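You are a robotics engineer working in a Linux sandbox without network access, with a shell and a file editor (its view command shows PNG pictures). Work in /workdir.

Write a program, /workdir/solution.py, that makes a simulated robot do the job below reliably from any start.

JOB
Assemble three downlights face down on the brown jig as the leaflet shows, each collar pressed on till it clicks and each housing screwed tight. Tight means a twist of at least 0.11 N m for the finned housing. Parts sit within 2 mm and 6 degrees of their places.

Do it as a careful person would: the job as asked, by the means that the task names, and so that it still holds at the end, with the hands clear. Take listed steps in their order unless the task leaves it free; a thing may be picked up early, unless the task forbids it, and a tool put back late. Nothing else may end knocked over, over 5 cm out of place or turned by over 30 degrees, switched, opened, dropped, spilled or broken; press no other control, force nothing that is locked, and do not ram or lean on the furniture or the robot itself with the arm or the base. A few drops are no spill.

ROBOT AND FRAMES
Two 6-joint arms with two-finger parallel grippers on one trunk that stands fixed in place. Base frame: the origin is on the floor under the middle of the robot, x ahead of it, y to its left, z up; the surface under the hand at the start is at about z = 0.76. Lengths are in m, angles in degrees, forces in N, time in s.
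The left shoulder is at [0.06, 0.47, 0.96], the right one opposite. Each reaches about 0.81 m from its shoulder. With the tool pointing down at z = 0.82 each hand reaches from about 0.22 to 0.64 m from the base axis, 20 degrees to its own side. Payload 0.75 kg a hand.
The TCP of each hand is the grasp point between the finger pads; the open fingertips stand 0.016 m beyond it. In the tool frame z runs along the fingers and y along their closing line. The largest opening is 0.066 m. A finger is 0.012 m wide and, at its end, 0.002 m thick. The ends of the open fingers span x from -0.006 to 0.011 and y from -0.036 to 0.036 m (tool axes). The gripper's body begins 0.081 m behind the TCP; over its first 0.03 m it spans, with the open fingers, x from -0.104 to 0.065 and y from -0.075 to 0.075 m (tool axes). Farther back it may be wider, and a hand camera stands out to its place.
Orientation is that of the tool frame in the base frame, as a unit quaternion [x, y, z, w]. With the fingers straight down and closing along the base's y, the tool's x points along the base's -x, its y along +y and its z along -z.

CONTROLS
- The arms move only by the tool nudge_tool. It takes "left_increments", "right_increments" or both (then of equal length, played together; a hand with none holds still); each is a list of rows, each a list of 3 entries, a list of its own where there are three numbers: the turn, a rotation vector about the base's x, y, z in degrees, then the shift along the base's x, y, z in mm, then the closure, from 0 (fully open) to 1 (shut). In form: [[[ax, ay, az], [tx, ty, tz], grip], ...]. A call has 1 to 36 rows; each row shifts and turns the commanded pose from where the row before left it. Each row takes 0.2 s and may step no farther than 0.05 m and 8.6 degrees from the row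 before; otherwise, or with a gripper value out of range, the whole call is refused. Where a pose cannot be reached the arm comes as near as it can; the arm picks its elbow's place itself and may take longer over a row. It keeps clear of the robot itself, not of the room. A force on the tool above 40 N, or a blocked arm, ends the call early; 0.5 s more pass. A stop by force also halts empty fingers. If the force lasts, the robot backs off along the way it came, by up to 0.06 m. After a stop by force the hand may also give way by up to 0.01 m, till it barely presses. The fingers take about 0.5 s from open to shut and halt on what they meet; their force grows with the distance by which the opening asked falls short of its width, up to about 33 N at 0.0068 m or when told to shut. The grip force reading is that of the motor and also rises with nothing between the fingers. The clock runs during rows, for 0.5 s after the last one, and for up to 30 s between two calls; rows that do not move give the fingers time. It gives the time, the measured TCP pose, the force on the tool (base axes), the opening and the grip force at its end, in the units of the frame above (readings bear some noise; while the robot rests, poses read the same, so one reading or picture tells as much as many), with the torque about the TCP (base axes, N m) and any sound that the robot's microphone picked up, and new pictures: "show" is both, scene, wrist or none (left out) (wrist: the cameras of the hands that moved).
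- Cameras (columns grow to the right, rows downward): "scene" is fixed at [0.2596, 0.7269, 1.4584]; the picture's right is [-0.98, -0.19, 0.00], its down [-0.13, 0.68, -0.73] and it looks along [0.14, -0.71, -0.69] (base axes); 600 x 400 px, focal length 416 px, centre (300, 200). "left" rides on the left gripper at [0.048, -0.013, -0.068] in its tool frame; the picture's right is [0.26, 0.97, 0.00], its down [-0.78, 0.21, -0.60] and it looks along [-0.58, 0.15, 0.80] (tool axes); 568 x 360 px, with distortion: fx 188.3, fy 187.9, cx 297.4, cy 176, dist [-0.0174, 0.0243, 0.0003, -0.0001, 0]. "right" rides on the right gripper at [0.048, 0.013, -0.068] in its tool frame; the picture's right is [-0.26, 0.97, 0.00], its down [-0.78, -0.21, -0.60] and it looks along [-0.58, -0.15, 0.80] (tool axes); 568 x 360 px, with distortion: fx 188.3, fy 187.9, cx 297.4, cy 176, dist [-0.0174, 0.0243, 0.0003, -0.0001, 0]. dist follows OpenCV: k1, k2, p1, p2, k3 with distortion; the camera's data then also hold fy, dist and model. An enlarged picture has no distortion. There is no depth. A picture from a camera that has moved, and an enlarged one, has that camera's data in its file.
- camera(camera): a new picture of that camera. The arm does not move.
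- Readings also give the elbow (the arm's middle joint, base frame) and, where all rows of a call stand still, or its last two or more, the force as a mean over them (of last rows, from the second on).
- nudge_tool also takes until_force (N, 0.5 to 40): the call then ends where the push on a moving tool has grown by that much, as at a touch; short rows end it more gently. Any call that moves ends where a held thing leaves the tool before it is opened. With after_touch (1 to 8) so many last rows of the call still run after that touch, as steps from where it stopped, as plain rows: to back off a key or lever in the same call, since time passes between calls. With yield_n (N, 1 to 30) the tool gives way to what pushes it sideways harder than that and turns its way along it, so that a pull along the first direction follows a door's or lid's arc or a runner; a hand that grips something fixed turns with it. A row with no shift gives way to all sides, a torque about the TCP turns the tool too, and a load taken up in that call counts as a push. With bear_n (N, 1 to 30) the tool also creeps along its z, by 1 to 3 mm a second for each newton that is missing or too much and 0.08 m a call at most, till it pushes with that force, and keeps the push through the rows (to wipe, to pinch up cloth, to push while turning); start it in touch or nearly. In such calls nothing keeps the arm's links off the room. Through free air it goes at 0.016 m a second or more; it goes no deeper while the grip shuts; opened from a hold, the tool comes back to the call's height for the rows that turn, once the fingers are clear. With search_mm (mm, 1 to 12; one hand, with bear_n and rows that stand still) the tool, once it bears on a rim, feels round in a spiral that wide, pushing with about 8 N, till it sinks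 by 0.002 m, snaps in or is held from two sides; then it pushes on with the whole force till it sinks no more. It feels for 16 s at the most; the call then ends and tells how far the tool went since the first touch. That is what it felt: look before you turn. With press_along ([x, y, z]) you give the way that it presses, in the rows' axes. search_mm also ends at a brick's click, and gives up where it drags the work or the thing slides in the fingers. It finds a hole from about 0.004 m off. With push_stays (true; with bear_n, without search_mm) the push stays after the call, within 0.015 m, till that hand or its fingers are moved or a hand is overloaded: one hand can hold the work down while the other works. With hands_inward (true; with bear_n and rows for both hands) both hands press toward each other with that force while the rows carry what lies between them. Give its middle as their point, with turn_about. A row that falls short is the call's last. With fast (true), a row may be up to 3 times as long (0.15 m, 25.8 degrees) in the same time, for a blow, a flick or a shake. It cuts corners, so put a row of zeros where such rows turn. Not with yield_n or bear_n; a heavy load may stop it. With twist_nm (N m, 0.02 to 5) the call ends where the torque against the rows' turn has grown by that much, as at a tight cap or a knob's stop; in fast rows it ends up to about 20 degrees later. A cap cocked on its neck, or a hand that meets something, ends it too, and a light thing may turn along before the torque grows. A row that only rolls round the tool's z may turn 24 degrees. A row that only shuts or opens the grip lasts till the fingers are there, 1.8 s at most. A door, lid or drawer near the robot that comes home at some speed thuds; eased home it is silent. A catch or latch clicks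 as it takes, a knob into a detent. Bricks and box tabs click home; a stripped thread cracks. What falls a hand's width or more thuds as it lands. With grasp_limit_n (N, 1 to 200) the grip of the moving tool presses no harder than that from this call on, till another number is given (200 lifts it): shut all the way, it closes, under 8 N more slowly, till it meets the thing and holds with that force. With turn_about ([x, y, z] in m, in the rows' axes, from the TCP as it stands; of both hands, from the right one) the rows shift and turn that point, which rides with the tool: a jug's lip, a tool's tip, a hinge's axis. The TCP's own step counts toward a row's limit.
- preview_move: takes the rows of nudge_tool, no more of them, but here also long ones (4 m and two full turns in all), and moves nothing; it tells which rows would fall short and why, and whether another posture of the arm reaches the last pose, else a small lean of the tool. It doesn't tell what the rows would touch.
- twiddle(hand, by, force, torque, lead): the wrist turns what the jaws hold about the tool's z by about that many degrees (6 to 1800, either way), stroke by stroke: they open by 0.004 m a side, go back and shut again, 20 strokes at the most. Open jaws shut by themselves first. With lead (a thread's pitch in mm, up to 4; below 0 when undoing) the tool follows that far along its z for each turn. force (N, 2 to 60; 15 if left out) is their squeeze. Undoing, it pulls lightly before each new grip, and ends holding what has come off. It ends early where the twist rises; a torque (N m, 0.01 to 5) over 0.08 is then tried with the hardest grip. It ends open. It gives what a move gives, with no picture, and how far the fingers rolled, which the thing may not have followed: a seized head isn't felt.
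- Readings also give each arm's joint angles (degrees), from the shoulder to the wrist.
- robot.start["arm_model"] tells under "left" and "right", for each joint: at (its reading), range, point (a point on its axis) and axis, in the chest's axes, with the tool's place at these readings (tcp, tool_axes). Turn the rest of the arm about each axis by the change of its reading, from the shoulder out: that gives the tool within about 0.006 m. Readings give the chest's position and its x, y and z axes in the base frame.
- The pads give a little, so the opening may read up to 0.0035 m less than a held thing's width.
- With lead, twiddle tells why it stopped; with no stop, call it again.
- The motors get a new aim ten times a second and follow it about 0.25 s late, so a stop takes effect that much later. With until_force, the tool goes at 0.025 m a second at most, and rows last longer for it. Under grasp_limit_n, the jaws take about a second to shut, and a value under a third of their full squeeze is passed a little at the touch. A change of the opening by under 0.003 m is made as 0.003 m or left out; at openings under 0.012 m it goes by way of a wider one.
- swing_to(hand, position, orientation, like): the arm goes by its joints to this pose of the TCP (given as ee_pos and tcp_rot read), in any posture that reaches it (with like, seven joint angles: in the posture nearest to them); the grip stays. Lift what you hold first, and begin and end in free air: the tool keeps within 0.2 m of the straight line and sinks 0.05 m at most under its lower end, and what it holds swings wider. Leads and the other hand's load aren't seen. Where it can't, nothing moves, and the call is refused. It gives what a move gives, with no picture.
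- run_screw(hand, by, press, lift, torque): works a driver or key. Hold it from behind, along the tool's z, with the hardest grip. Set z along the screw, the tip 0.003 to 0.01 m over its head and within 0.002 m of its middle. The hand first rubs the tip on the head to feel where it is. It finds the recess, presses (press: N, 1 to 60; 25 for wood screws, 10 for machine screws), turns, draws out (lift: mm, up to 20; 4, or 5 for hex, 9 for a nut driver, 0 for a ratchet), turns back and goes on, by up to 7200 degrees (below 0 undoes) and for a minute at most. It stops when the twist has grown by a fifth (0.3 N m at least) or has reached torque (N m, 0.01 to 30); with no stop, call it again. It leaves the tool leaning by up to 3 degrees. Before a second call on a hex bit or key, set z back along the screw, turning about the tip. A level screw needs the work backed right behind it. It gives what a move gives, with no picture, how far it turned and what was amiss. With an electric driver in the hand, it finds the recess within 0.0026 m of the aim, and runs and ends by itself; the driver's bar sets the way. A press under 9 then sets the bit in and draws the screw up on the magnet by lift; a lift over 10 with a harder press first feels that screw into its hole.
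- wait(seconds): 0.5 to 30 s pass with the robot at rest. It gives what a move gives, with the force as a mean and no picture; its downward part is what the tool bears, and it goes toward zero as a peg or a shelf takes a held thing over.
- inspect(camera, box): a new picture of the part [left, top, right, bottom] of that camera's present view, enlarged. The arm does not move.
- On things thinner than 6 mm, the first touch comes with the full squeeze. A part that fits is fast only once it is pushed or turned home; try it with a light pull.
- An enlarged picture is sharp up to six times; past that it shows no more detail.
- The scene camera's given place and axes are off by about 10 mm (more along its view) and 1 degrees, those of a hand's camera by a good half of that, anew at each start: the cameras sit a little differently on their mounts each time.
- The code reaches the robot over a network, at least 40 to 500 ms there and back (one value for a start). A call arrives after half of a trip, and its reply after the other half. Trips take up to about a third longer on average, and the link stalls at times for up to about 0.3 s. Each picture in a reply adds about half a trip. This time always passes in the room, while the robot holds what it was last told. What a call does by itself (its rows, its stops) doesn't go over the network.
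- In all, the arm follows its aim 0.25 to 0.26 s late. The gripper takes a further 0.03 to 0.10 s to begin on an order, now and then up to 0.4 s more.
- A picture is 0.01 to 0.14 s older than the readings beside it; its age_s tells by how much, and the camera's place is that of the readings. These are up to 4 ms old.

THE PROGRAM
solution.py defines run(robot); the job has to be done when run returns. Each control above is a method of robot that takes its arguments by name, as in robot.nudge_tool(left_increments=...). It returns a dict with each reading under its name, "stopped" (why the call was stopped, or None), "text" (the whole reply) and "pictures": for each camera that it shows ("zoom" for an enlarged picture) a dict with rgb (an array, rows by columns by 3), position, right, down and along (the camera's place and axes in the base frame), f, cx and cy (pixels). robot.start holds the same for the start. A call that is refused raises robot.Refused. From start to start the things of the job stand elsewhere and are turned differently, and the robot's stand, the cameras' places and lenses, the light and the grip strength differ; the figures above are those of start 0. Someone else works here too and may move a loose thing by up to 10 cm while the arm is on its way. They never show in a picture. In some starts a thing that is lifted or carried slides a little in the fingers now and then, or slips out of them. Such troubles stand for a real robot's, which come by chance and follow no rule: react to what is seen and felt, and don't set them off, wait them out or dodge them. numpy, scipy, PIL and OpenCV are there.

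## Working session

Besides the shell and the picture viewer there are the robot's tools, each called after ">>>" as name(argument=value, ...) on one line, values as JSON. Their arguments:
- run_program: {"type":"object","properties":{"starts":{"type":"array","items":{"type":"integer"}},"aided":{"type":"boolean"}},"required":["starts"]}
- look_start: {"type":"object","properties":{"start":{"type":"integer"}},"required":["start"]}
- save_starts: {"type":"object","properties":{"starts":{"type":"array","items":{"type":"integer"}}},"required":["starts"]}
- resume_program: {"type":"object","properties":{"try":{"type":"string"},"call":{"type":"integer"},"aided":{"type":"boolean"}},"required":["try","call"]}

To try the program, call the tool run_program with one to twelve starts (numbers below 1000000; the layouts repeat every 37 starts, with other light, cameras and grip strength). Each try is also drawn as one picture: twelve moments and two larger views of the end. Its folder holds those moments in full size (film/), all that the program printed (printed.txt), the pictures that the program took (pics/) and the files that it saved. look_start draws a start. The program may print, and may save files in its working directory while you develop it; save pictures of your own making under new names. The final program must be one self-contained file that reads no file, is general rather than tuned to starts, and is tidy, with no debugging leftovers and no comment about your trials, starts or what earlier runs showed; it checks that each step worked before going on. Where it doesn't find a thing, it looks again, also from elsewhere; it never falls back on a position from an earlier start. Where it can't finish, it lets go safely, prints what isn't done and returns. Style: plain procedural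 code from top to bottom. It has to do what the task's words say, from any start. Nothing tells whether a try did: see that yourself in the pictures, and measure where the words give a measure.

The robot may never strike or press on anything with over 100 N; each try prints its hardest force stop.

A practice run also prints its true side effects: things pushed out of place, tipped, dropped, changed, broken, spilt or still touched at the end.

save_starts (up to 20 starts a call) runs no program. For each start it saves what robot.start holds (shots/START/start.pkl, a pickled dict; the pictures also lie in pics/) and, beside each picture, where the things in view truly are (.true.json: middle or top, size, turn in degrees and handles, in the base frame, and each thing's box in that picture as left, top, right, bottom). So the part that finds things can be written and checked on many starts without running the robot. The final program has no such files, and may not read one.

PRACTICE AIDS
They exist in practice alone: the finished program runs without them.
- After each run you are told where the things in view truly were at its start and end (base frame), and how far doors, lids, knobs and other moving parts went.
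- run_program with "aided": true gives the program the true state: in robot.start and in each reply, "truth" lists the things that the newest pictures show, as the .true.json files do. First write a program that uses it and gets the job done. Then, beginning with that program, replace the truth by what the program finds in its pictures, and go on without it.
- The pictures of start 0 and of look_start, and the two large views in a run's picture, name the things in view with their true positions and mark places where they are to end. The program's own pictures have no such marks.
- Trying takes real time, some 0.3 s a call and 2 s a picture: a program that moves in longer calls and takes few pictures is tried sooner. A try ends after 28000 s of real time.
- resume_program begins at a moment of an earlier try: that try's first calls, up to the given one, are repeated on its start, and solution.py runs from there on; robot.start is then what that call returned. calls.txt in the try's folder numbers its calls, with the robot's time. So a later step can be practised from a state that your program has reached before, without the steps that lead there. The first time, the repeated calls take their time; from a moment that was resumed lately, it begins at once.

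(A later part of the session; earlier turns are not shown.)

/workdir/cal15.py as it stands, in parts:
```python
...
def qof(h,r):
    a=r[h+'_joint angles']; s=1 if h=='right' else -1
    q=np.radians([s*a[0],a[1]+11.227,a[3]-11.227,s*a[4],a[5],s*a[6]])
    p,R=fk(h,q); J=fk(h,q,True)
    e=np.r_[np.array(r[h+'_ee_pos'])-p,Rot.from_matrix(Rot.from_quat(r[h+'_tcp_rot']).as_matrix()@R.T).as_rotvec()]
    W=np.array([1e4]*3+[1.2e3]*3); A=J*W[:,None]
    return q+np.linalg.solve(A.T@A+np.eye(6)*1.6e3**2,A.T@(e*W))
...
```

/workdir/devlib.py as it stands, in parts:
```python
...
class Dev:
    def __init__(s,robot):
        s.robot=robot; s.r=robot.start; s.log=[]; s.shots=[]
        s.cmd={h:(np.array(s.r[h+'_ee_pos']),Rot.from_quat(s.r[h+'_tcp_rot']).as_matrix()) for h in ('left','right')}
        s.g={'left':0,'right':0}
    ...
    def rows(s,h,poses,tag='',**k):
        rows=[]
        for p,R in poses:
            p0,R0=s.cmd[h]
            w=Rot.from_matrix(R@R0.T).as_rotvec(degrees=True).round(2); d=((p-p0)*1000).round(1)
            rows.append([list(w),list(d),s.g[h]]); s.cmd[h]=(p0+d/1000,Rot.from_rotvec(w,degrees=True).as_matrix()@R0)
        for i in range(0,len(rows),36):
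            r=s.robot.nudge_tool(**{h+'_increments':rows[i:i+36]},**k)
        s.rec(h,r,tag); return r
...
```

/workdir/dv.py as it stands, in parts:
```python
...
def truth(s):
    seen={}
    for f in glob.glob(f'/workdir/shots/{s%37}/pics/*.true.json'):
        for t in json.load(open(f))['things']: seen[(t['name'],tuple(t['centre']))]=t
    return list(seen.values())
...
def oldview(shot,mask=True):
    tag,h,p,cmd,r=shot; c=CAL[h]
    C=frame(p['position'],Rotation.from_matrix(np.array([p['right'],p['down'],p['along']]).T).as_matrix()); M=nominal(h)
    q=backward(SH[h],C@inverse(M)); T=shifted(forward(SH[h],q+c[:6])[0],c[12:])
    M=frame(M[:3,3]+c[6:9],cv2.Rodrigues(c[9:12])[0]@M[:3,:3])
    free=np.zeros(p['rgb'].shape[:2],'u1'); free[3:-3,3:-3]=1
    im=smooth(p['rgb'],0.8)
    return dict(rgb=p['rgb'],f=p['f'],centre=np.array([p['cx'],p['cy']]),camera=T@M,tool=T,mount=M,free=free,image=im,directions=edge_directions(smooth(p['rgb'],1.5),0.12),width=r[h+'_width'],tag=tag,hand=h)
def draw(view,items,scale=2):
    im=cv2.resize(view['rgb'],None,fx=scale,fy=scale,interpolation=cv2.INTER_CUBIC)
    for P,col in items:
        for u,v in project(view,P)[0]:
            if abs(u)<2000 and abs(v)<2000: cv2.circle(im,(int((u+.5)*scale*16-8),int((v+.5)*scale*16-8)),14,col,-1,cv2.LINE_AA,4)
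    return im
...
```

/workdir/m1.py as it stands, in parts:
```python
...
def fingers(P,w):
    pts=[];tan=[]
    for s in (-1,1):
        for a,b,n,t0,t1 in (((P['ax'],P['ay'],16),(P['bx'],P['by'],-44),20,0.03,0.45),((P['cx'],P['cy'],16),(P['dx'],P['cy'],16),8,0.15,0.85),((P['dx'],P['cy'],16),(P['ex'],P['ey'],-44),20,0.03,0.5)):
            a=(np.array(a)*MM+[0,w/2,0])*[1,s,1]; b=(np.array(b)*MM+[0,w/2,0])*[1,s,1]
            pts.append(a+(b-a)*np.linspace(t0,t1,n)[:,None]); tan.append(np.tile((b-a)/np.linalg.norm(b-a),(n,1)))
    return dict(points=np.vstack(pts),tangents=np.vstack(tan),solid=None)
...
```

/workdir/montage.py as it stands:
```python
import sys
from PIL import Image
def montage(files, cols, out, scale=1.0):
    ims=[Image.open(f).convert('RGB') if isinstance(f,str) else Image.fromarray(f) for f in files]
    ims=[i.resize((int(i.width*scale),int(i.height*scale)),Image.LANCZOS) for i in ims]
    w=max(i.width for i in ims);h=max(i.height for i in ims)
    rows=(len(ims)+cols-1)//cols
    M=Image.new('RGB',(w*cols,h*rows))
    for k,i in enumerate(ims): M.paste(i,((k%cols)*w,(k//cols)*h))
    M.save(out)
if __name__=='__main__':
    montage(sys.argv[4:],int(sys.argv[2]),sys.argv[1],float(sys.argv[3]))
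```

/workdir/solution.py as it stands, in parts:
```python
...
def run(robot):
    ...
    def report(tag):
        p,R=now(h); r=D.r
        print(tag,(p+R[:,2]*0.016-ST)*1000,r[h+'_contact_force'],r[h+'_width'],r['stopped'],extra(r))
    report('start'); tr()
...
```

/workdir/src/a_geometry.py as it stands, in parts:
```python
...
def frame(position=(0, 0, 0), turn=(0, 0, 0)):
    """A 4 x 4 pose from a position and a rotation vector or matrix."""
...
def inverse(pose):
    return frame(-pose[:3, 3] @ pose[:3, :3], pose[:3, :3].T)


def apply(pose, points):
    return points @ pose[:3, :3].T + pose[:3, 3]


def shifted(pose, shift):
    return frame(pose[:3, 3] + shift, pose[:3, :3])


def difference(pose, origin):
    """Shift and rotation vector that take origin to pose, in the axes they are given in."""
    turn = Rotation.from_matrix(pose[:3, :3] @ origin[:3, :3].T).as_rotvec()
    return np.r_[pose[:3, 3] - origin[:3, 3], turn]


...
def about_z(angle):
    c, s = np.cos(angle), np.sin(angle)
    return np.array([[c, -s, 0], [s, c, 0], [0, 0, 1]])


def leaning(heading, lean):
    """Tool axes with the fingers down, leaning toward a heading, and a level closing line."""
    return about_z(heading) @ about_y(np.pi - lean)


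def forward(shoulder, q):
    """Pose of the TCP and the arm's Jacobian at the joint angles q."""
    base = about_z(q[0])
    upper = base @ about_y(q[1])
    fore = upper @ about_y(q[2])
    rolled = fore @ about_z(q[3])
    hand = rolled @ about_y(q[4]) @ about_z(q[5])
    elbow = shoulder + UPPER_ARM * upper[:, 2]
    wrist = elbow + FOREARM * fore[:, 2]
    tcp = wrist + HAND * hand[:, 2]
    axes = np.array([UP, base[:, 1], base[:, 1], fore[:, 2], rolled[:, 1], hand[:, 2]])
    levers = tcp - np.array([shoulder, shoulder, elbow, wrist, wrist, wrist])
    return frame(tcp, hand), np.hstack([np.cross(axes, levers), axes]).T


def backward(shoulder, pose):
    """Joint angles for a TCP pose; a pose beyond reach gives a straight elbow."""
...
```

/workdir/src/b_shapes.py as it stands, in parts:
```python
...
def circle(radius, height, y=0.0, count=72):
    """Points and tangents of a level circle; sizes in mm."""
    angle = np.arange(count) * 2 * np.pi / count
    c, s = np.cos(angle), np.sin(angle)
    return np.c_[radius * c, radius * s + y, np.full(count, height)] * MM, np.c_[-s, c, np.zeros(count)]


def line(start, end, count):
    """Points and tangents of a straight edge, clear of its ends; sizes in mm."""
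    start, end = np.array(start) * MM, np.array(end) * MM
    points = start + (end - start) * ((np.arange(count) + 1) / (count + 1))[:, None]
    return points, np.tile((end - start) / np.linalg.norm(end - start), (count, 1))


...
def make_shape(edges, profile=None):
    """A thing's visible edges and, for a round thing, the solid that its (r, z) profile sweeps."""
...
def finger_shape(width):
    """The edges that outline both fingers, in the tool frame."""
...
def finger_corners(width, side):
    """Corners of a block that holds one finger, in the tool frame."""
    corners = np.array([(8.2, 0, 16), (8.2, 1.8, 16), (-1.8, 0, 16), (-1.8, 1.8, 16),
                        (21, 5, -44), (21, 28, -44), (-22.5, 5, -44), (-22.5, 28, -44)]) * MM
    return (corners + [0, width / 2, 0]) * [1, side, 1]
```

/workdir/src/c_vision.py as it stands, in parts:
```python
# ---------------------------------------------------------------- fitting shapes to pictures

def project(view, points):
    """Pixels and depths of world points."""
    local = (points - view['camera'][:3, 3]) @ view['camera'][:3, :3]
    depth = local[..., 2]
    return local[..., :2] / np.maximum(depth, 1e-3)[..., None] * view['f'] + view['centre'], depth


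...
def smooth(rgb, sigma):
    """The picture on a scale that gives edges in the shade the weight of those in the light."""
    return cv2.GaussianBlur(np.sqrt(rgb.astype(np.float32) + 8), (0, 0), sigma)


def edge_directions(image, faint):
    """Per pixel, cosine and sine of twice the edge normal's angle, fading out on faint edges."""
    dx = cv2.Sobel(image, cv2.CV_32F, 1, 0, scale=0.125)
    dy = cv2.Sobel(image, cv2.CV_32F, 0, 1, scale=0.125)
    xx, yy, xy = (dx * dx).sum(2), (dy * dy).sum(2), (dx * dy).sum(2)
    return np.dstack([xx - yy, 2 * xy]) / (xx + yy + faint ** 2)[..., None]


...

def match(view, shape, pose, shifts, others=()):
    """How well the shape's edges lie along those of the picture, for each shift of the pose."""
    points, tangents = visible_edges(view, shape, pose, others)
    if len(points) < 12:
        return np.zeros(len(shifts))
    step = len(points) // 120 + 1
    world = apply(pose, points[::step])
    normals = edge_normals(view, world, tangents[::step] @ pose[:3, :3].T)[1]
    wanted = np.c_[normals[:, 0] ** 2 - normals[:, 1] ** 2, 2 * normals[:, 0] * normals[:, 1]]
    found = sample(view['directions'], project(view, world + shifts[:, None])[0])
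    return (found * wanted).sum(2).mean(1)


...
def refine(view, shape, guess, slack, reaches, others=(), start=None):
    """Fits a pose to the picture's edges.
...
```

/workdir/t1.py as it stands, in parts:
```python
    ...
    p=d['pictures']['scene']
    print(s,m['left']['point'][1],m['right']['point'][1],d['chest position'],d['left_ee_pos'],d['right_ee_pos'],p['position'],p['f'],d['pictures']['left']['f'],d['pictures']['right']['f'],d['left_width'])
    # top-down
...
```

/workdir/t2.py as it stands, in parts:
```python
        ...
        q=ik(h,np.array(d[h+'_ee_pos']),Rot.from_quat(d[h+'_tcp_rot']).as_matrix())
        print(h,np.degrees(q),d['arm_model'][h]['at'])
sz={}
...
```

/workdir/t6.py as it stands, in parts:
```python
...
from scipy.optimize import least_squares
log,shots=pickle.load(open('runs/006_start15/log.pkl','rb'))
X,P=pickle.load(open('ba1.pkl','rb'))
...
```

View /workdir/v/a.png

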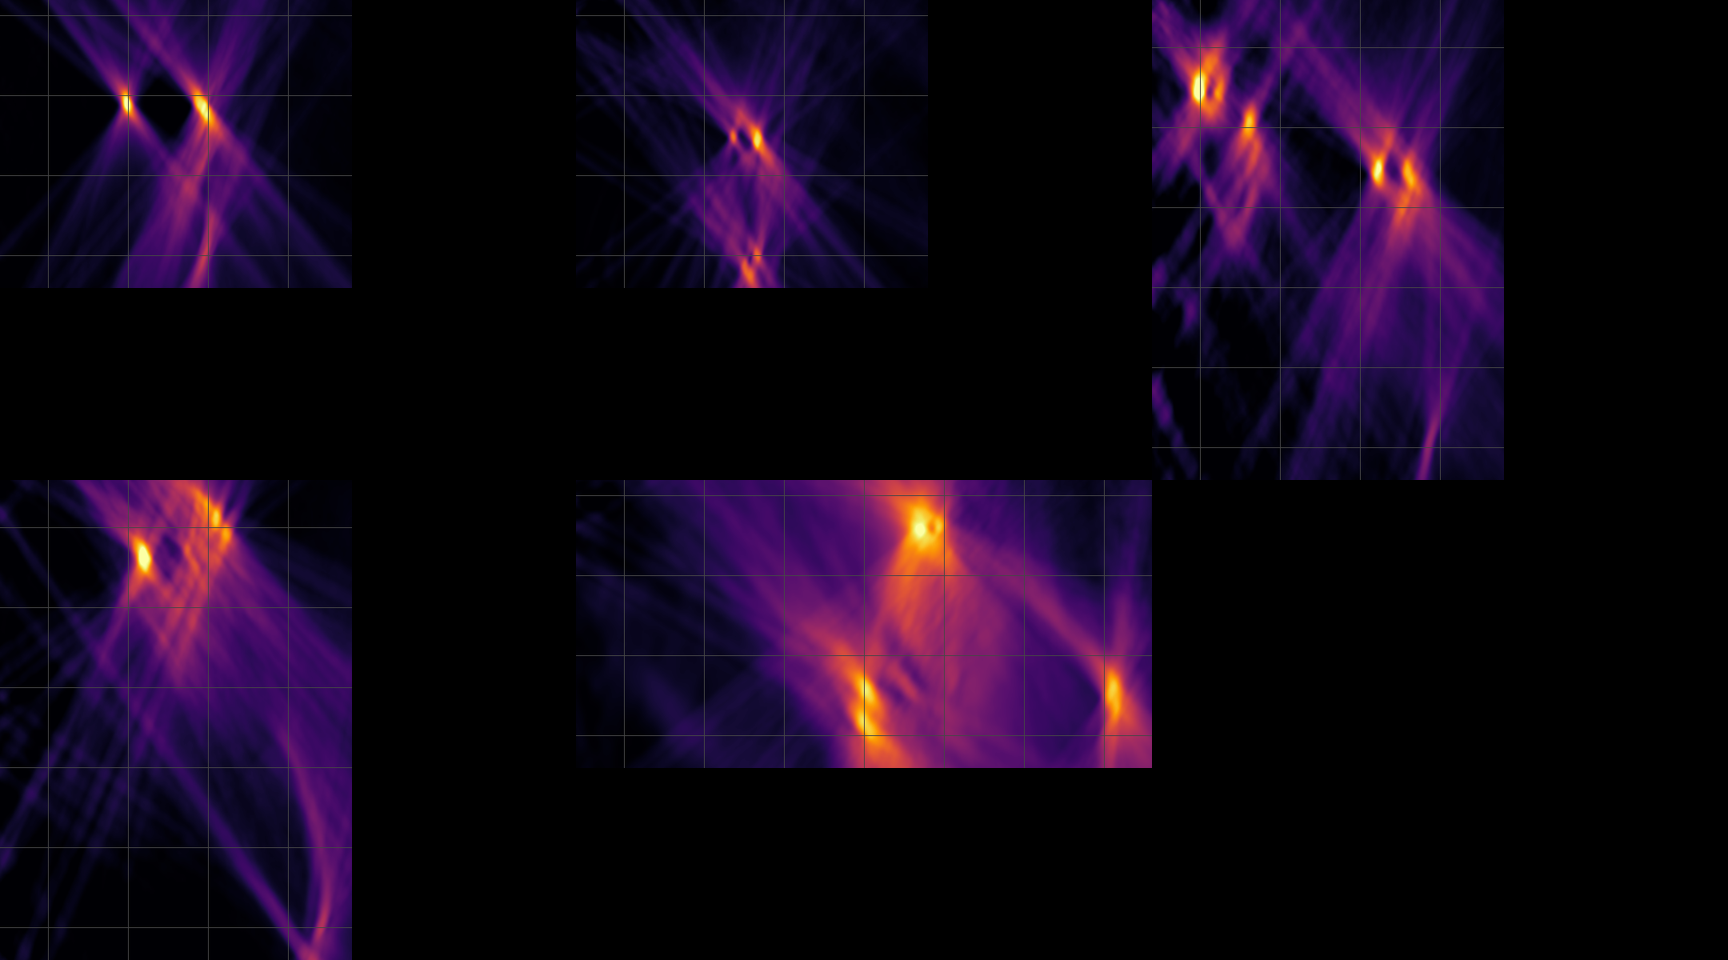

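```bash
cd /workdir; cat >> src/b_shapes.py <<'E'
JIG_NEAR, JIG_FAR, JIG_END, JIG_TOP, PITCH = -62.3, 52.2, 175.0, 11.6, 115.2
BOSS = (17.25, 17.6)


def jig_shape(eye, bosses=True):
    """The jig's outline as an eye at this place in the jig's frame sees it."""
    corners = [(JIG_NEAR, -JIG_END), (JIG_NEAR, JIG_END), (JIG_FAR, JIG_END), (JIG_FAR, -JIG_END)]
    facing = [eye[0] < JIG_NEAR * MM, eye[1] > JIG_END * MM, eye[0] > JIG_FAR * MM, eye[1] < -JIG_END * MM]
    edges = []
    for k, count in enumerate((70, 24, 70, 24)):
        height = 0.3 if facing[k] else JIG_TOP
        edges.append(line((*corners[k], height), (*corners[(k + 1) % 4], height), count))
    if bosses:
        edges += [circle(*BOSS, y=k * PITCH, count=36) for k in (-1, 0, 1)]
    return make_shape(edges)


E
cat > src/d_arm.py <<'E'
# ---------------------------------------------------------------- moving the arms

OPEN = 0.066
PLAY = np.array([0.11, 0.92, 0.3, 0.17, 0.17, 0.12]) * DEG
SAG = np.array([0.0, -1.2, -0.35, 0.0, -0.1, 0.0]) * DEG


def new_arm(start, name):
    """What is known of an arm: its model, its errors and its latest state."""
    side = 1 if name == 'left' else -1
    axes = [[0.25624 * side, 0.96661, 0], [-0.77551, 0.20571 * side, -0.59689], [-0.577, 0.15279 * side, 0.80233]]
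    mount = frame([0.0475, -0.0126 * side, -0.0681 + 0.00075 * side],
                  Rotation.from_matrix(np.transpose(axes)).as_matrix())
    shoulder = np.round(np.add(start['arm_model'][name]['point'][1], start['chest position']), 3)
    arm = {'name': name, 'side': side, 'shoulder': shoulder, 'stated_mount': mount, 'mount': mount,
           'offsets': np.zeros(6), 'base': np.zeros(3), 'sag': SAG.copy(), 'play': PLAY.copy(), 'opening': OPEN}
    note(arm, start)
    return arm


def note(arm, reply):
    """Takes in a reply's readings; the joint angles are sharpened with the finer pose reading."""
    name, flip = arm['name'], -arm['side']
    a = reply[name + '_joint angles']
    q = np.array([flip * a[0], a[1] + ELBOW_BEND, a[3] - ELBOW_BEND, flip * a[4], a[5], flip * a[6]]) * DEG
    pose, jacobian = forward(arm['shoulder'], q)
    read = frame(reply[name + '_ee_pos'], Rotation.from_quat(reply[name + '_tcp_rot']).as_matrix())
    trust = np.repeat([1e4, 1.2e3], 3)
    slopes = jacobian * trust[:, None]
    arm['q'] = q + np.linalg.solve(slopes.T @ slopes + 1.6e3 ** 2 * np.eye(6), slopes.T @ (difference(read, pose) * trust))
    arm['width'] = reply[name + '_width']
    arm['force'] = np.array(reply[name + '_contact_force'])
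    arm['torque'] = np.array(reply[name + '_ft_torque'])


def tool_pose(arm, q=None):
    """Where the tool truly is at these joint readings (the present ones if left out)."""
    return shifted(forward(arm['shoulder'], (arm['q'] if q is None else q) + arm['offsets'])[0], arm['base'])


def joints_for(arm, pose):
    """The joint readings at which the tool truly has this pose."""
    return backward(arm['shoulder'] + arm['base'], pose) - arm['offsets']


def anchor(robot, arm):
    """Gives the arm an absolute command that keeps it where it is, for later rows to build on."""
    arm['command'] = arm['q'] + arm['sag']
    arm['aim'] = forward(arm['shoulder'], arm['command'])[0]
    note(arm, robot.swing_to(hand=arm['name'], position=arm['aim'][:3, 3].tolist(),
                             orientation=Rotation.from_matrix(arm['aim'][:3, :3]).as_quat().tolist()))


def drive(robot, arm, commands, **options):
    """Plays joint commands, one to a row, and returns the last reply."""
    rows = []
    for command in commands:
        step = difference(forward(arm['shoulder'], command)[0], arm['aim'])
        shift, turn = np.round(step[:3] / MM, 1), np.round(step[3:] / DEG, 2)
        arm['aim'] = frame(arm['aim'][:3, 3] + shift * MM, cv2.Rodrigues(turn * DEG)[0] @ arm['aim'][:3, :3])
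        rows.append([turn.tolist(), shift.tolist(), float(1 - arm['opening'] / OPEN)])
    arm['command'] = commands[-1]
    for first in range(0, len(rows), 36):
        reply = robot.nudge_tool(**{arm['name'] + '_increments': rows[first:first + 36]}, **options)
        note(arm, reply)
        if reply['stopped']:
            break
    if reply['stopped'] or 'bear_n' in options:
        anchor(robot, arm)
    return reply


def ramp(arm, start, end, pace):
    """Joint angles from start to end, easing in and out, with the tool at most pace per row."""
    poses = [forward(arm['shoulder'], start + (end - start) * s)[0] for s in np.linspace(0, 1, 5)]
    steps = np.array([difference(b, a) for a, b in zip(poses, poses[1:])])
    length = 4 * max(np.linalg.norm(steps[:, :3], axis=1).max() / pace,
                     np.linalg.norm(steps[:, 3:], axis=1).max() / (8 * DEG))
    speeds = np.r_[0.4, np.ones(int(length)), 0.6, 0.2]
    return [start + (end - start) * s for s in np.cumsum(speeds) / speeds.sum()]


def move(robot, arm, *poses, pace=0.04, **options):
    """Takes the tool through true poses, with the joints' sag and friction made up for."""
    commands, here = [], arm['q']
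    for pose in poses:
        goal = joints_for(arm, pose)
        way = np.clip((goal - here) / (0.1 * DEG), -1, 1)
        lead = arm['sag'] + way * arm['play']
        commands += [q + lead for q in [here] + ramp(arm, here, goal, pace)]
        start, here = here, goal
    reply = drive(robot, arm, commands + [commands[-1], goal + arm['sag']], **options)
    LOG.append(('move', arm['name'], start, goal, lead, arm['q'], arm['force']))
    return reply


def pointing(tip, heading, lean):
    """The tool pose that has the fingertips' middle at tip."""
    axes = leaning(heading, lean)
    return frame(tip - axes @ [0.003, 0, FINGERTIP], axes)


def bearing(arm, point):
    """Heading from the arm's shoulder to a point."""
    return np.arctan2(point[1] - arm['shoulder'][1], point[0] - arm['shoulder'][0])


def reaches(arm, pose):
    """Whether the arm can take this pose with its elbow and wrist still clearly bent."""
    q = joints_for(arm, pose) / DEG
    return bool(q[2] > 18 and abs(q[3]) < 100 and 20 < q[4] < 120 and abs(q[5]) < 165)


def park(robot, arm):
    """Lifts the hand and takes it to the front of its own shoulder, out of the other's way."""
    rest = pointing(arm['shoulder'] + [0.27, 0, 0.02], 0, 0)
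    here = tool_pose(arm)
    lift = max(0.0, 0.92 - here[2, 3])
    move(robot, arm, *([shifted(here, lift * UP)] if lift else []), rest)


# ---------------------------------------------------------------- looking

def look(robot, arm, box=(0, 0, 568, 360)):
    """A picture of the hand's camera with its true pose and with the fingers masked out."""
    picture = robot.inspect(camera=arm['name'], box=[int(edge) for edge in box])['pictures']['zoom']
    axes = Rotation.from_matrix(np.transpose([picture['right'], picture['down'], picture['along']])).as_matrix()
    q = backward(arm['shoulder'], frame(picture['position'], axes) @ inverse(arm['stated_mount']))
    rgb = np.asarray(picture['rgb'])
    view = {'rgb': rgb, 'f': picture['f'], 'centre': np.array([picture['cx'], picture['cy']]), 'q': q,
            'image': smooth(rgb, 0.8), 'directions': edge_directions(smooth(rgb, 1.4), 0.1)}
    return place_view(view, arm)


def place_view(view, arm):
    """Gives a view the poses that the arm's calibration implies, and its mask."""
    view['tool'] = tool_pose(arm, view['q'])
    view['camera'] = view['tool'] @ arm['mount']
    view['free'] = np.pad(np.ones(np.subtract(view['rgb'].shape[:2], 4), np.uint8), 2)
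    for side in (-1, 1):
        pixels = project(view, apply(view['tool'], finger_corners(arm['width'], side)))[0]
        hull = cv2.convexHull(np.clip(pixels, -2e4, 2e4).astype(np.int32))
        cv2.fillConvexPoly(view['free'], hull, 0)
        cv2.polylines(view['free'], [hull], True, 0, int(3 + view['f'] / 70))
    return view


def look_at(robot, arm, points):
    """An enlarged picture that holds all of these world points."""
    whole = {'camera': tool_pose(arm) @ arm['mount'], 'f': 188.0, 'centre': np.array([297.0, 176.0])}
    pixels = np.clip(project(whole, points)[0], 0, [568, 360])
    low, high = pixels.min(0), pixels.max(0)
    half = np.array([284, 180]) * np.clip(((high - low + 8) / [568, 360]).max(), 0.2, 1)
    middle = np.clip((low + high) / 2, half, [568, 360] - half)
    return look(robot, arm, np.r_[middle - half, middle + half])


def on_plane(view, pixels, height):
    """The world points at this height that the pixels show."""
    rays = np.c_[(pixels - view['centre']) / view['f'], np.ones(len(pixels))] @ view['camera'][:3, :3].T
    return view['camera'][:3, 3] + rays * ((height - view['camera'][2, 3]) / np.minimum(rays[:, 2:], -1e-3))


E
cat > src/e_calibration.py <<'E'
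# ---------------------------------------------------------------- finding the jig and calibrating on it

CALIBRATION_VIEWS = (  # station (1 is the one nearest to the arm), heading from the radial, lean, tip height
    (0.5, 0, 12, 0.93), (1, -45, 5, 0.88), (1, 50, 5, 0.88), (0.7, 35, 30, 0.87), (0.7, -40, 30, 0.87),
    (0, 0, 34, 0.87), (1, 0, -8, 0.87), (0, -20, 20, 0.88), (0, 25, 22, 0.88))


def fit_fingers(view, arm):
    """The camera's pose on the gripper, from the outline of the open fingers."""
    dark = cv2.GaussianBlur(np.clip(view['rgb'].max(2), 45, 85).astype(np.float32), (0, 0), 1.2)
    dark = np.dstack([dark / 12] * 3)
    bare = {**view, 'free': np.pad(np.ones(np.subtract(dark.shape[:2], 4), np.uint8), 2)}
    rough = {**bare, 'image': dark, 'directions': edge_directions(dark, 0.15)}
    shape = finger_shape(OPEN)
    shifts = shift_grid(14, 14, 1) @ view['camera'][:3, :3].T
    start = shifted(view['tool'], shifts[match(rough, shape, view['tool'], shifts).argmax()])
    slack = np.repeat([8 * MM, 2 * DEG], 3)
    pose = refine(rough, shape, view['tool'], slack, (6, 3), start=start)[0]
    pose, share = refine(bare, shape, view['tool'], slack, (2, 1.5), start=pose)
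    return inverse(pose) @ view['camera'], share


def fit_jig(view, guess, margin):
    """The jig's pose as this view has it, given that it lies within margin of the guess."""
    red, green, blue = np.moveaxis(cv2.GaussianBlur(view['rgb'], (0, 0), 1).astype(np.float32), 2, 0)
    brown = (red > 1.25 * green + 3) & (red > 1.4 * blue) & (red > 40)
    places = on_plane(view, np.argwhere(brown)[:, ::-1], TABLE + JIG_TOP * MM)
    brown[brown] = (np.abs(places - guess[:3, 3])[:, :2] < np.array([-JIG_NEAR, JIG_END]) * MM + margin).all(1)
    count, labels, stats, _ = cv2.connectedComponentsWithStats(brown.astype(np.uint8))
    if count < 2 or stats[1:, cv2.CC_STAT_AREA].max() < 1500:
        return guess, 0.0
    board = np.argwhere(labels == 1 + stats[1:, cv2.CC_STAT_AREA].argmax())[:, ::-1]
    filled = np.zeros(view['rgb'].shape, np.float32)
    cv2.fillConvexPoly(filled, cv2.convexHull(board.astype(np.int32)), (3, 3, 3))
    eye = apply(inverse(guess), view['camera'][:3, 3])
    slack = np.array([margin, margin, 0.01, 3 * DEG, 3 * DEG, 5 * DEG])
    rough = {**view, 'image': cv2.GaussianBlur(filled, (0, 0), 1.5)}
    pose = refine(rough, jig_shape(eye, bosses=False), guess, slack, (100, 60, 40, 25, 15, 8, 5))[0]
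    eye = apply(inverse(pose), view['camera'][:3, 3])
    return refine(view, jig_shape(eye), guess, 3 * slack, (7, 5, 3, 2, 1.5), start=pose)


def solve_errors(arm, sightings, mounts):
    """Finds the joint offsets, base shift and camera mount that explain what the camera saw."""
    stated = arm['stated_mount']
    seen_mount = np.median([difference(mount, stated) for mount in mounts] or [np.zeros(6)], axis=0)
    mount_slack = np.repeat([0.3 * MM, 0.25 * DEG] if mounts else [6 * MM, 0.8 * DEG], 3)
    slack = np.r_[np.array([4, 1, 1, 3, 3, 3]) * DEG, 0.03, 0.03, 0.01, mount_slack]
    expected = np.r_[np.zeros(9), seen_mount]

    def adopt(x):
        arm['offsets'], arm['base'] = x[:6], x[6:9]
        arm['mount'] = frame(stated[:3, 3] + x[9:12], cv2.Rodrigues(x[12:])[0] @ stated[:3, :3])

    def misfit(scaled):
        adopt(expected + scaled * slack)
        errors = [difference(tool_pose(arm, q) @ arm['mount'], camera) for q, camera in sightings]
        errors = (np.array(errors) / np.repeat([0.5 * MM, 0.15 * DEG], 3)).ravel()
        return np.r_[errors / (1 + errors ** 2 / 9) ** 0.25, scaled]

    result = least_squares(misfit, np.zeros(15))
    adopt(expected + result.x * slack)
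    return float(np.median(np.abs(result.fun[:-15])))


def calibrate(robot, arm, jig):
    """Finds the jig (unless it is known) and, on it, the arm's errors. Returns the jig's pose."""
    sightings, mounts = [], []

    def sight(guess, margin):
        view = look(robot, arm)
        mount, share = fit_fingers(view, arm)
        if share > 0.5:
            mounts.append(mount)
            arm['mount'] = mount
        pose, share2 = fit_jig(place_view(view, arm), guess, margin)
        LOG.append(('cal', arm['name'], view, pose, share2, mount, share, guess))
        return (inverse(pose) @ view['camera'], view['q'], pose) if share2 > 0.5 else None

    for x, y in ((0.39, 0.05), (0.34, 0.0), (0.44, 0.12), (0.32, 0.15), (0.36, -0.05)):
        move(robot, arm, pointing(np.array([x, y * arm['side'], 0.97]), 0, 16 * DEG))
        found = sight(frame([0.49, 0, TABLE]), 0.14) if jig is None else sight(jig, 0.06)
        if found:
            break
    else:
        return None
    if jig is None:
        jig = frame([*found[2][:2, 3], TABLE])
    for station, turn, lean, height in CALIBRATION_VIEWS + ((None,) * 4,):
        if found:
            sightings.append((found[1], jig @ found[0]))
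            misfit = solve_errors(arm, sightings, mounts)
        if station is None:
            break
        tip = np.r_[jig[:2, 3] + [0, station * arm['side'] * PITCH * MM], height]
        radial = bearing(arm, tip)
        pose = pointing(tip, radial + turn * DEG, lean * DEG)
        while not reaches(arm, pose):
            pose = shifted(pose, about_z(radial) @ [-0.01, 0, 0])
        move(robot, arm, pose)
        found = sight(jig, 0.04)
    print(arm['name'], len(sightings), len(mounts), misfit, arm['offsets'] / DEG, arm['base'] / MM, difference(arm['mount'], arm['stated_mount']) / np.repeat([MM, DEG], 3))
    return jig if len(sightings) >= 5 and misfit < 2 else None


E
python - <<'E'
s=open('/workdir/src/c_vision.py').read()
s=s.replace('''def match(view''','''def shift_grid(wide, long, step, high=0.0):
    """Shifts on a grid that spans so many mm to either side along x, y and z."""
    axes = [np.arange(-(half // step), half // step + 1) * step for half in (wide, long, high)]
    return np.stack(np.meshgrid(*axes), -1).reshape(-1, 3) * MM


def match(view''',1)
open('/workdir/src/c_vision.py','w').write(s)
E
cat > dbg.py <<'E'
import pickle,time
LOG=[]
np.set_printoptions(precision=2,suppress=True,linewidth=200)
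def slim(x):
    if isinstance(x,dict): return {k:slim(v) for k,v in x.items() if k not in('image','directions','solid')}
    if isinstance(x,(list,tuple)): return [slim(v) for v in x]
    return x
def save(): pickle.dump(slim(LOG),open('log.pkl','wb'))
E
cat >> dv.py <<'E'
LOG=[]
def fat(v):
    v['image']=smooth(v['rgb'],0.8); v['directions']=edge_directions(smooth(v['rgb'],1.4),0.1); return v
def load(run): return pickle.load(open(glob.glob(f'/workdir/runs/{run:03d}_*')[0]+'/log.pkl','rb'))
E
cat > m4.py <<'E'
from dv import *
st=pickle.load(open('shots/15/start.pkl','rb'))
log,shots=pickle.load(open('runs/006_start15/log.pkl','rb'))
import time
class R:
    def inspect(s,**k): return {'pictures':{'zoom':s.p}}
r=R()
for h in ('left','right'):
    arm=new_arm(st,h)
    for tag,hh,p,_,_ in [s for s in shots if s[1]==h and s[0]=='cal'][::4]:
        r.p=p; t=time.time(); v=look(r,arm); m,sh=fit_fingers(v,arm); t1=time.time(); pose,sh2=fit_jig(v,frame([0.49,0,0.76]),0.14)
        print(h,round(sh,2),difference(m,arm['stated_mount'])/np.repeat([MM,DEG],3),round(sh2,2),difference(pose,np.eye(4))/np.repeat([MM,DEG],3),round(t1-t,2),round(time.time()-t1,2))
E
python m4.py; python - <<'E'
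import sys; sys.path.insert(0,'/workdir')
from dv import *
for s in range(20):
    T=truth(s); print(s,[(t['name'][-8:],t['centre'],t['size'],t['yaw']) for t in T if not any(k in t['name'] for k in ('ring','bowl','lens','collar','led','housing'))],len(T))
E
```

```text
left 0.7 [-2.284 -4.035  3.086 -0.724 -0.145 -0.391] 0.91 [470.142 -35.552 767.763  -2.402  -0.632   1.225] 0.09 0.04
left 0.76 [-2.179 -3.635  2.684 -0.426 -0.109 -0.271] 0.93 [472.508 -32.131 768.165  -2.346  -1.082   2.019] 0.06 0.05
left 0.71 [-2.395 -3.392  2.902 -0.427  0.021 -0.195] 0.93 [472.047 -35.55  767.929  -1.431  -2.729   1.917] 0.05 0.04
left 0.73 [-2.258 -4.283  1.875 -0.486  0.1   -0.472] 0.87 [467.331 -34.277 767.007  -2.481  -0.323   0.903] 0.05 0.03
left 0.99 [-2.948 -2.486  5.387 -0.803 -0.07   0.1  ] 0.92 [475.538 -31.564 768.67   -0.924  -2.392   2.351] 0.05 0.04
left 0.73 [-0.222 -0.326 -2.208 -0.907  0.092  1.066] 0.93 [467.125 -36.032 765.518  -2.109  -1.792   1.426] 0.05 0.03
left 0.71 [-2.258 -3.598  1.999 -0.262  0.115 -0.248] 0.85 [471.101 -29.347 764.231  -1.402  -0.124   1.587] 0.05 0.04
right 0.99 [-1.754 -1.353  3.247 -0.36  -0.098 -0.198] 0.9 [463.028 -21.248 764.735   0.851  -0.944   4.058] 0.05 0.04
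right 0.99 [-1.838 -1.044  3.387 -0.171 -0.094 -0.125] 0.9 [470.674 -13.042 764.346   1.86   -0.308   3.987] 0.05 0.04
right 0.99 [-1.798 -1.28   3.324 -0.26  -0.083 -0.225] 0.86 [472.049 -23.098 764.163   1.142  -2.728   2.618] 0.05 0.03
right 0.99 [-1.815 -0.857  3.414 -0.07  -0.111 -0.077] 0.9 [466.319 -13.06  766.358   2.136  -1.05    3.792] 0.05 0.05
right 0.99 [-1.836 -1.158  3.415 -0.234 -0.091 -0.153] 0.89 [465.488 -15.845 766.008   2.247  -0.599   4.217] 0.05 0.05
right 0.99 [-1.782 -1.33   3.327 -0.299 -0.104 -0.219] 0.92 [467.378 -17.11  764.594   0.948  -0.68    3.801] 0.05 0.04
right 0.98 [-1.964 -1.105  3.26  -0.192  0.05  -0.162] 0.89 [467.717 -19.522 764.598   1.816  -1.172   4.161] 0.06 0.04
0 [] 16
1 [] 16
2 [] 16
3 [] 16
4 [] 16
5 [] 15
6 [] 16
7 [] 16
8 [] 16
9 [] 16
10 [] 16
11 [] 16
12 [] 16
13 [] 16
14 [] 16
15 [] 16
16 [] 16
17 [] 16
18 [] 16
19 [] 16
```

```bash
cd /workdir; cat >> m4.py <<'E'
ims=[]
for h in ('left','right'):
    arm=new_arm(st,h)
    for tag,hh,p,_,_ in [s for s in shots if s[1]==h and s[0]=='cal'][:5:4]:
        r.p=p; v=look(r,arm); m,sh=fit_fingers(v,arm); arm['mount']=m; place_view(v,arm); v['rgb']=(v['rgb']*(0.7+0.3*v['free'][...,None])).astype('u1')
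        ims.append(draw(v,[(apply(v['tool'],finger_shape(OPEN)['points']),(255,0,0))],1.6))
montage(ims,2,'v/a.png',0.8)
E
python m4.py >/dev/null
```

```text
(no output)
```

View /workdir/v/a.png

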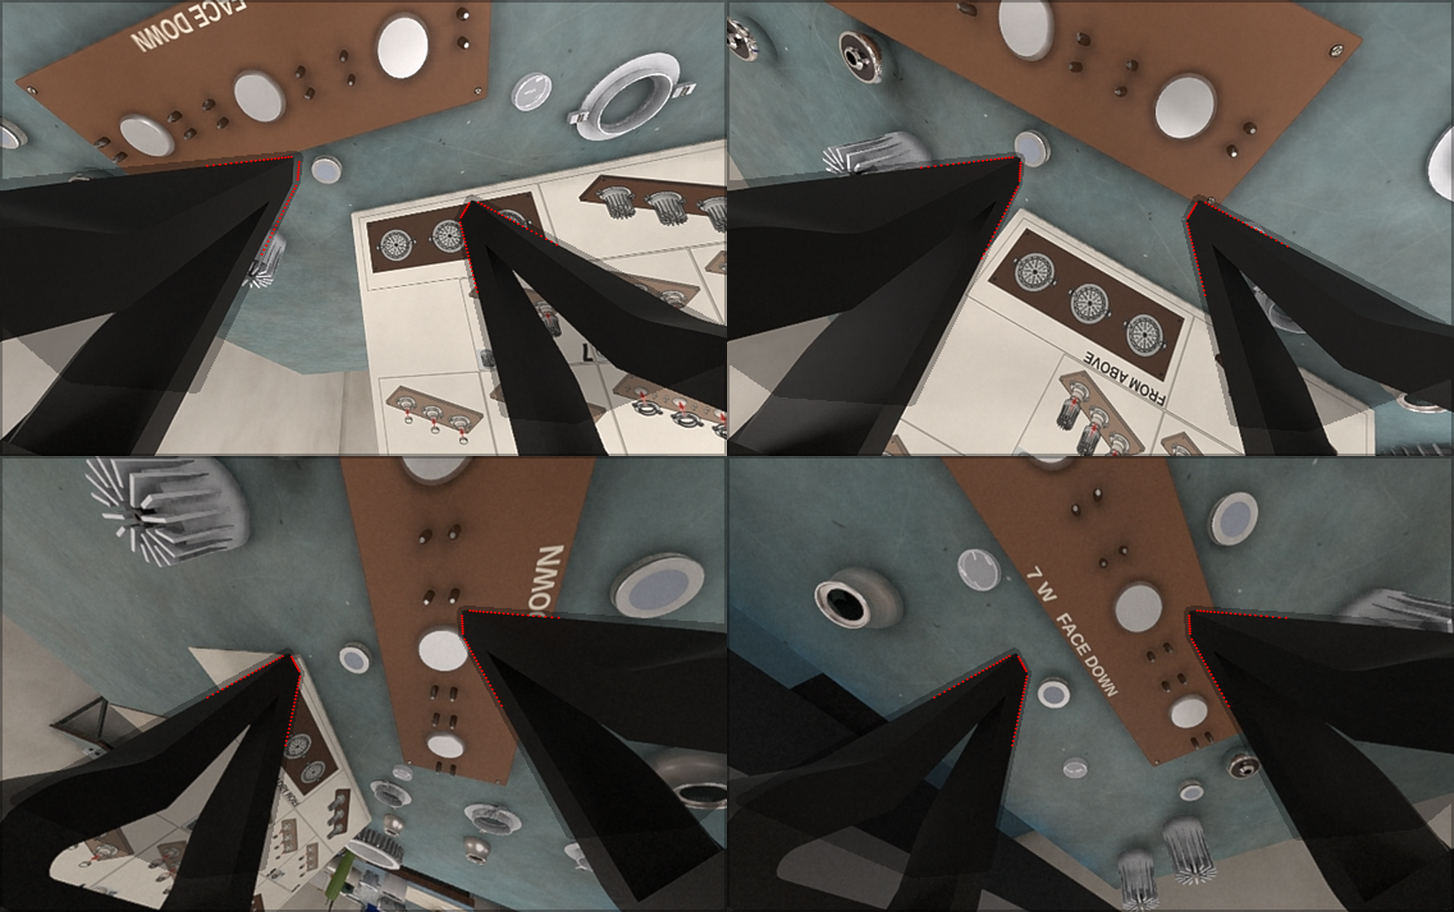

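```bash
cd /workdir; sed -i "s/shifts = shift_grid(14, 14, 1) @ view/shifts = shift_grid(13, 13, 1, 13) @ view/; s/(6, 3), start=start/(10, 6, 3), start=start/; s/if share > 0.5:/if share > 0.85:/" src/e_calibration.py; python m4.py | cut -c1-70
cat > exp.py <<'E'
SURVEY=[(x,y,lean) for y in (0.1,0.4) for x,lean in ((0.29,0),(0.43,12),(0.56,25))]
def run(robot):
    arms={n:new_arm(robot.start,n) for n in ('left','right')}
    for a in arms.values(): anchor(robot,a); park(robot,a)
    jig=None
    for a in arms.values():
        jig=calibrate(robot,a,jig); print(jig[:3,3])
        LOG.append(('arm',dict(a),jig))
        ys=(0.12,0.42) if a['side']>0 else (-0.1,-0.34,-0.58)
        for k,y in enumerate(ys):
            for x,lean in ((0.28,0),(0.43,10),(0.56,24))[::1-2*(k%2)]:
                pose=pointing(np.array([x,y,0.95]),0,lean*DEG)
                while not reaches(a,pose): pose=shifted(pose,about_z(bearing(a,pose[:3,3]))@[-0.01,0,0])
                move(robot,a,pose); LOG.append(('survey',a['name'],look(robot,a,(117,0,477,228))))
        park(robot,a)
    save()
E
cat src/*.py dbg.py exp.py > solution.py
```

```text
left 0.96 [-2.879 -2.579  5.437 -0.841 -0.139  0.059] 0.91 [470.142 -3
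left 0.99 [-2.833 -2.573  5.454 -0.838 -0.179  0.064] 0.93 [472.508 -3
left 0.99 [-2.869 -2.513  5.42  -0.815 -0.138  0.085] 0.93 [472.047 -3
left 0.97 [-2.854 -2.536  5.487 -0.795 -0.162  0.068] 0.87 [467.331 -3
left 0.99 [-2.947 -2.482  5.385 -0.802 -0.07   0.101] 0.92 [475.538 -3
left 0.99 [-2.948 -2.469  5.441 -0.808 -0.074  0.115] 0.93 [467.125 -3
left 0.99 [-2.93  -2.483  5.423 -0.823 -0.077  0.111] 0.85 [471.101 -2
right 0.99 [-1.753 -1.354  3.248 -0.361 -0.1   -0.197] 0.9 [463.028 -2
right 0.99 [-1.84  -1.043  3.384 -0.17  -0.092 -0.125] 0.9 [470.674 -1
right 0.99 [-1.785 -1.277  3.334 -0.257 -0.095 -0.226] 0.86 [472.049 -
right 0.99 [-1.815 -0.851  3.417 -0.067 -0.112 -0.075] 0.9 [466.319 -1
right 0.99 [-1.837 -1.152  3.417 -0.232 -0.091 -0.151] 0.89 [465.488 -
right 0.99 [-1.776 -1.328  3.333 -0.298 -0.109 -0.218] 0.92 [467.378 -
right 0.98 [-1.962 -1.103  3.263 -0.191  0.047 -0.162] 0.89 [467.717 -
```

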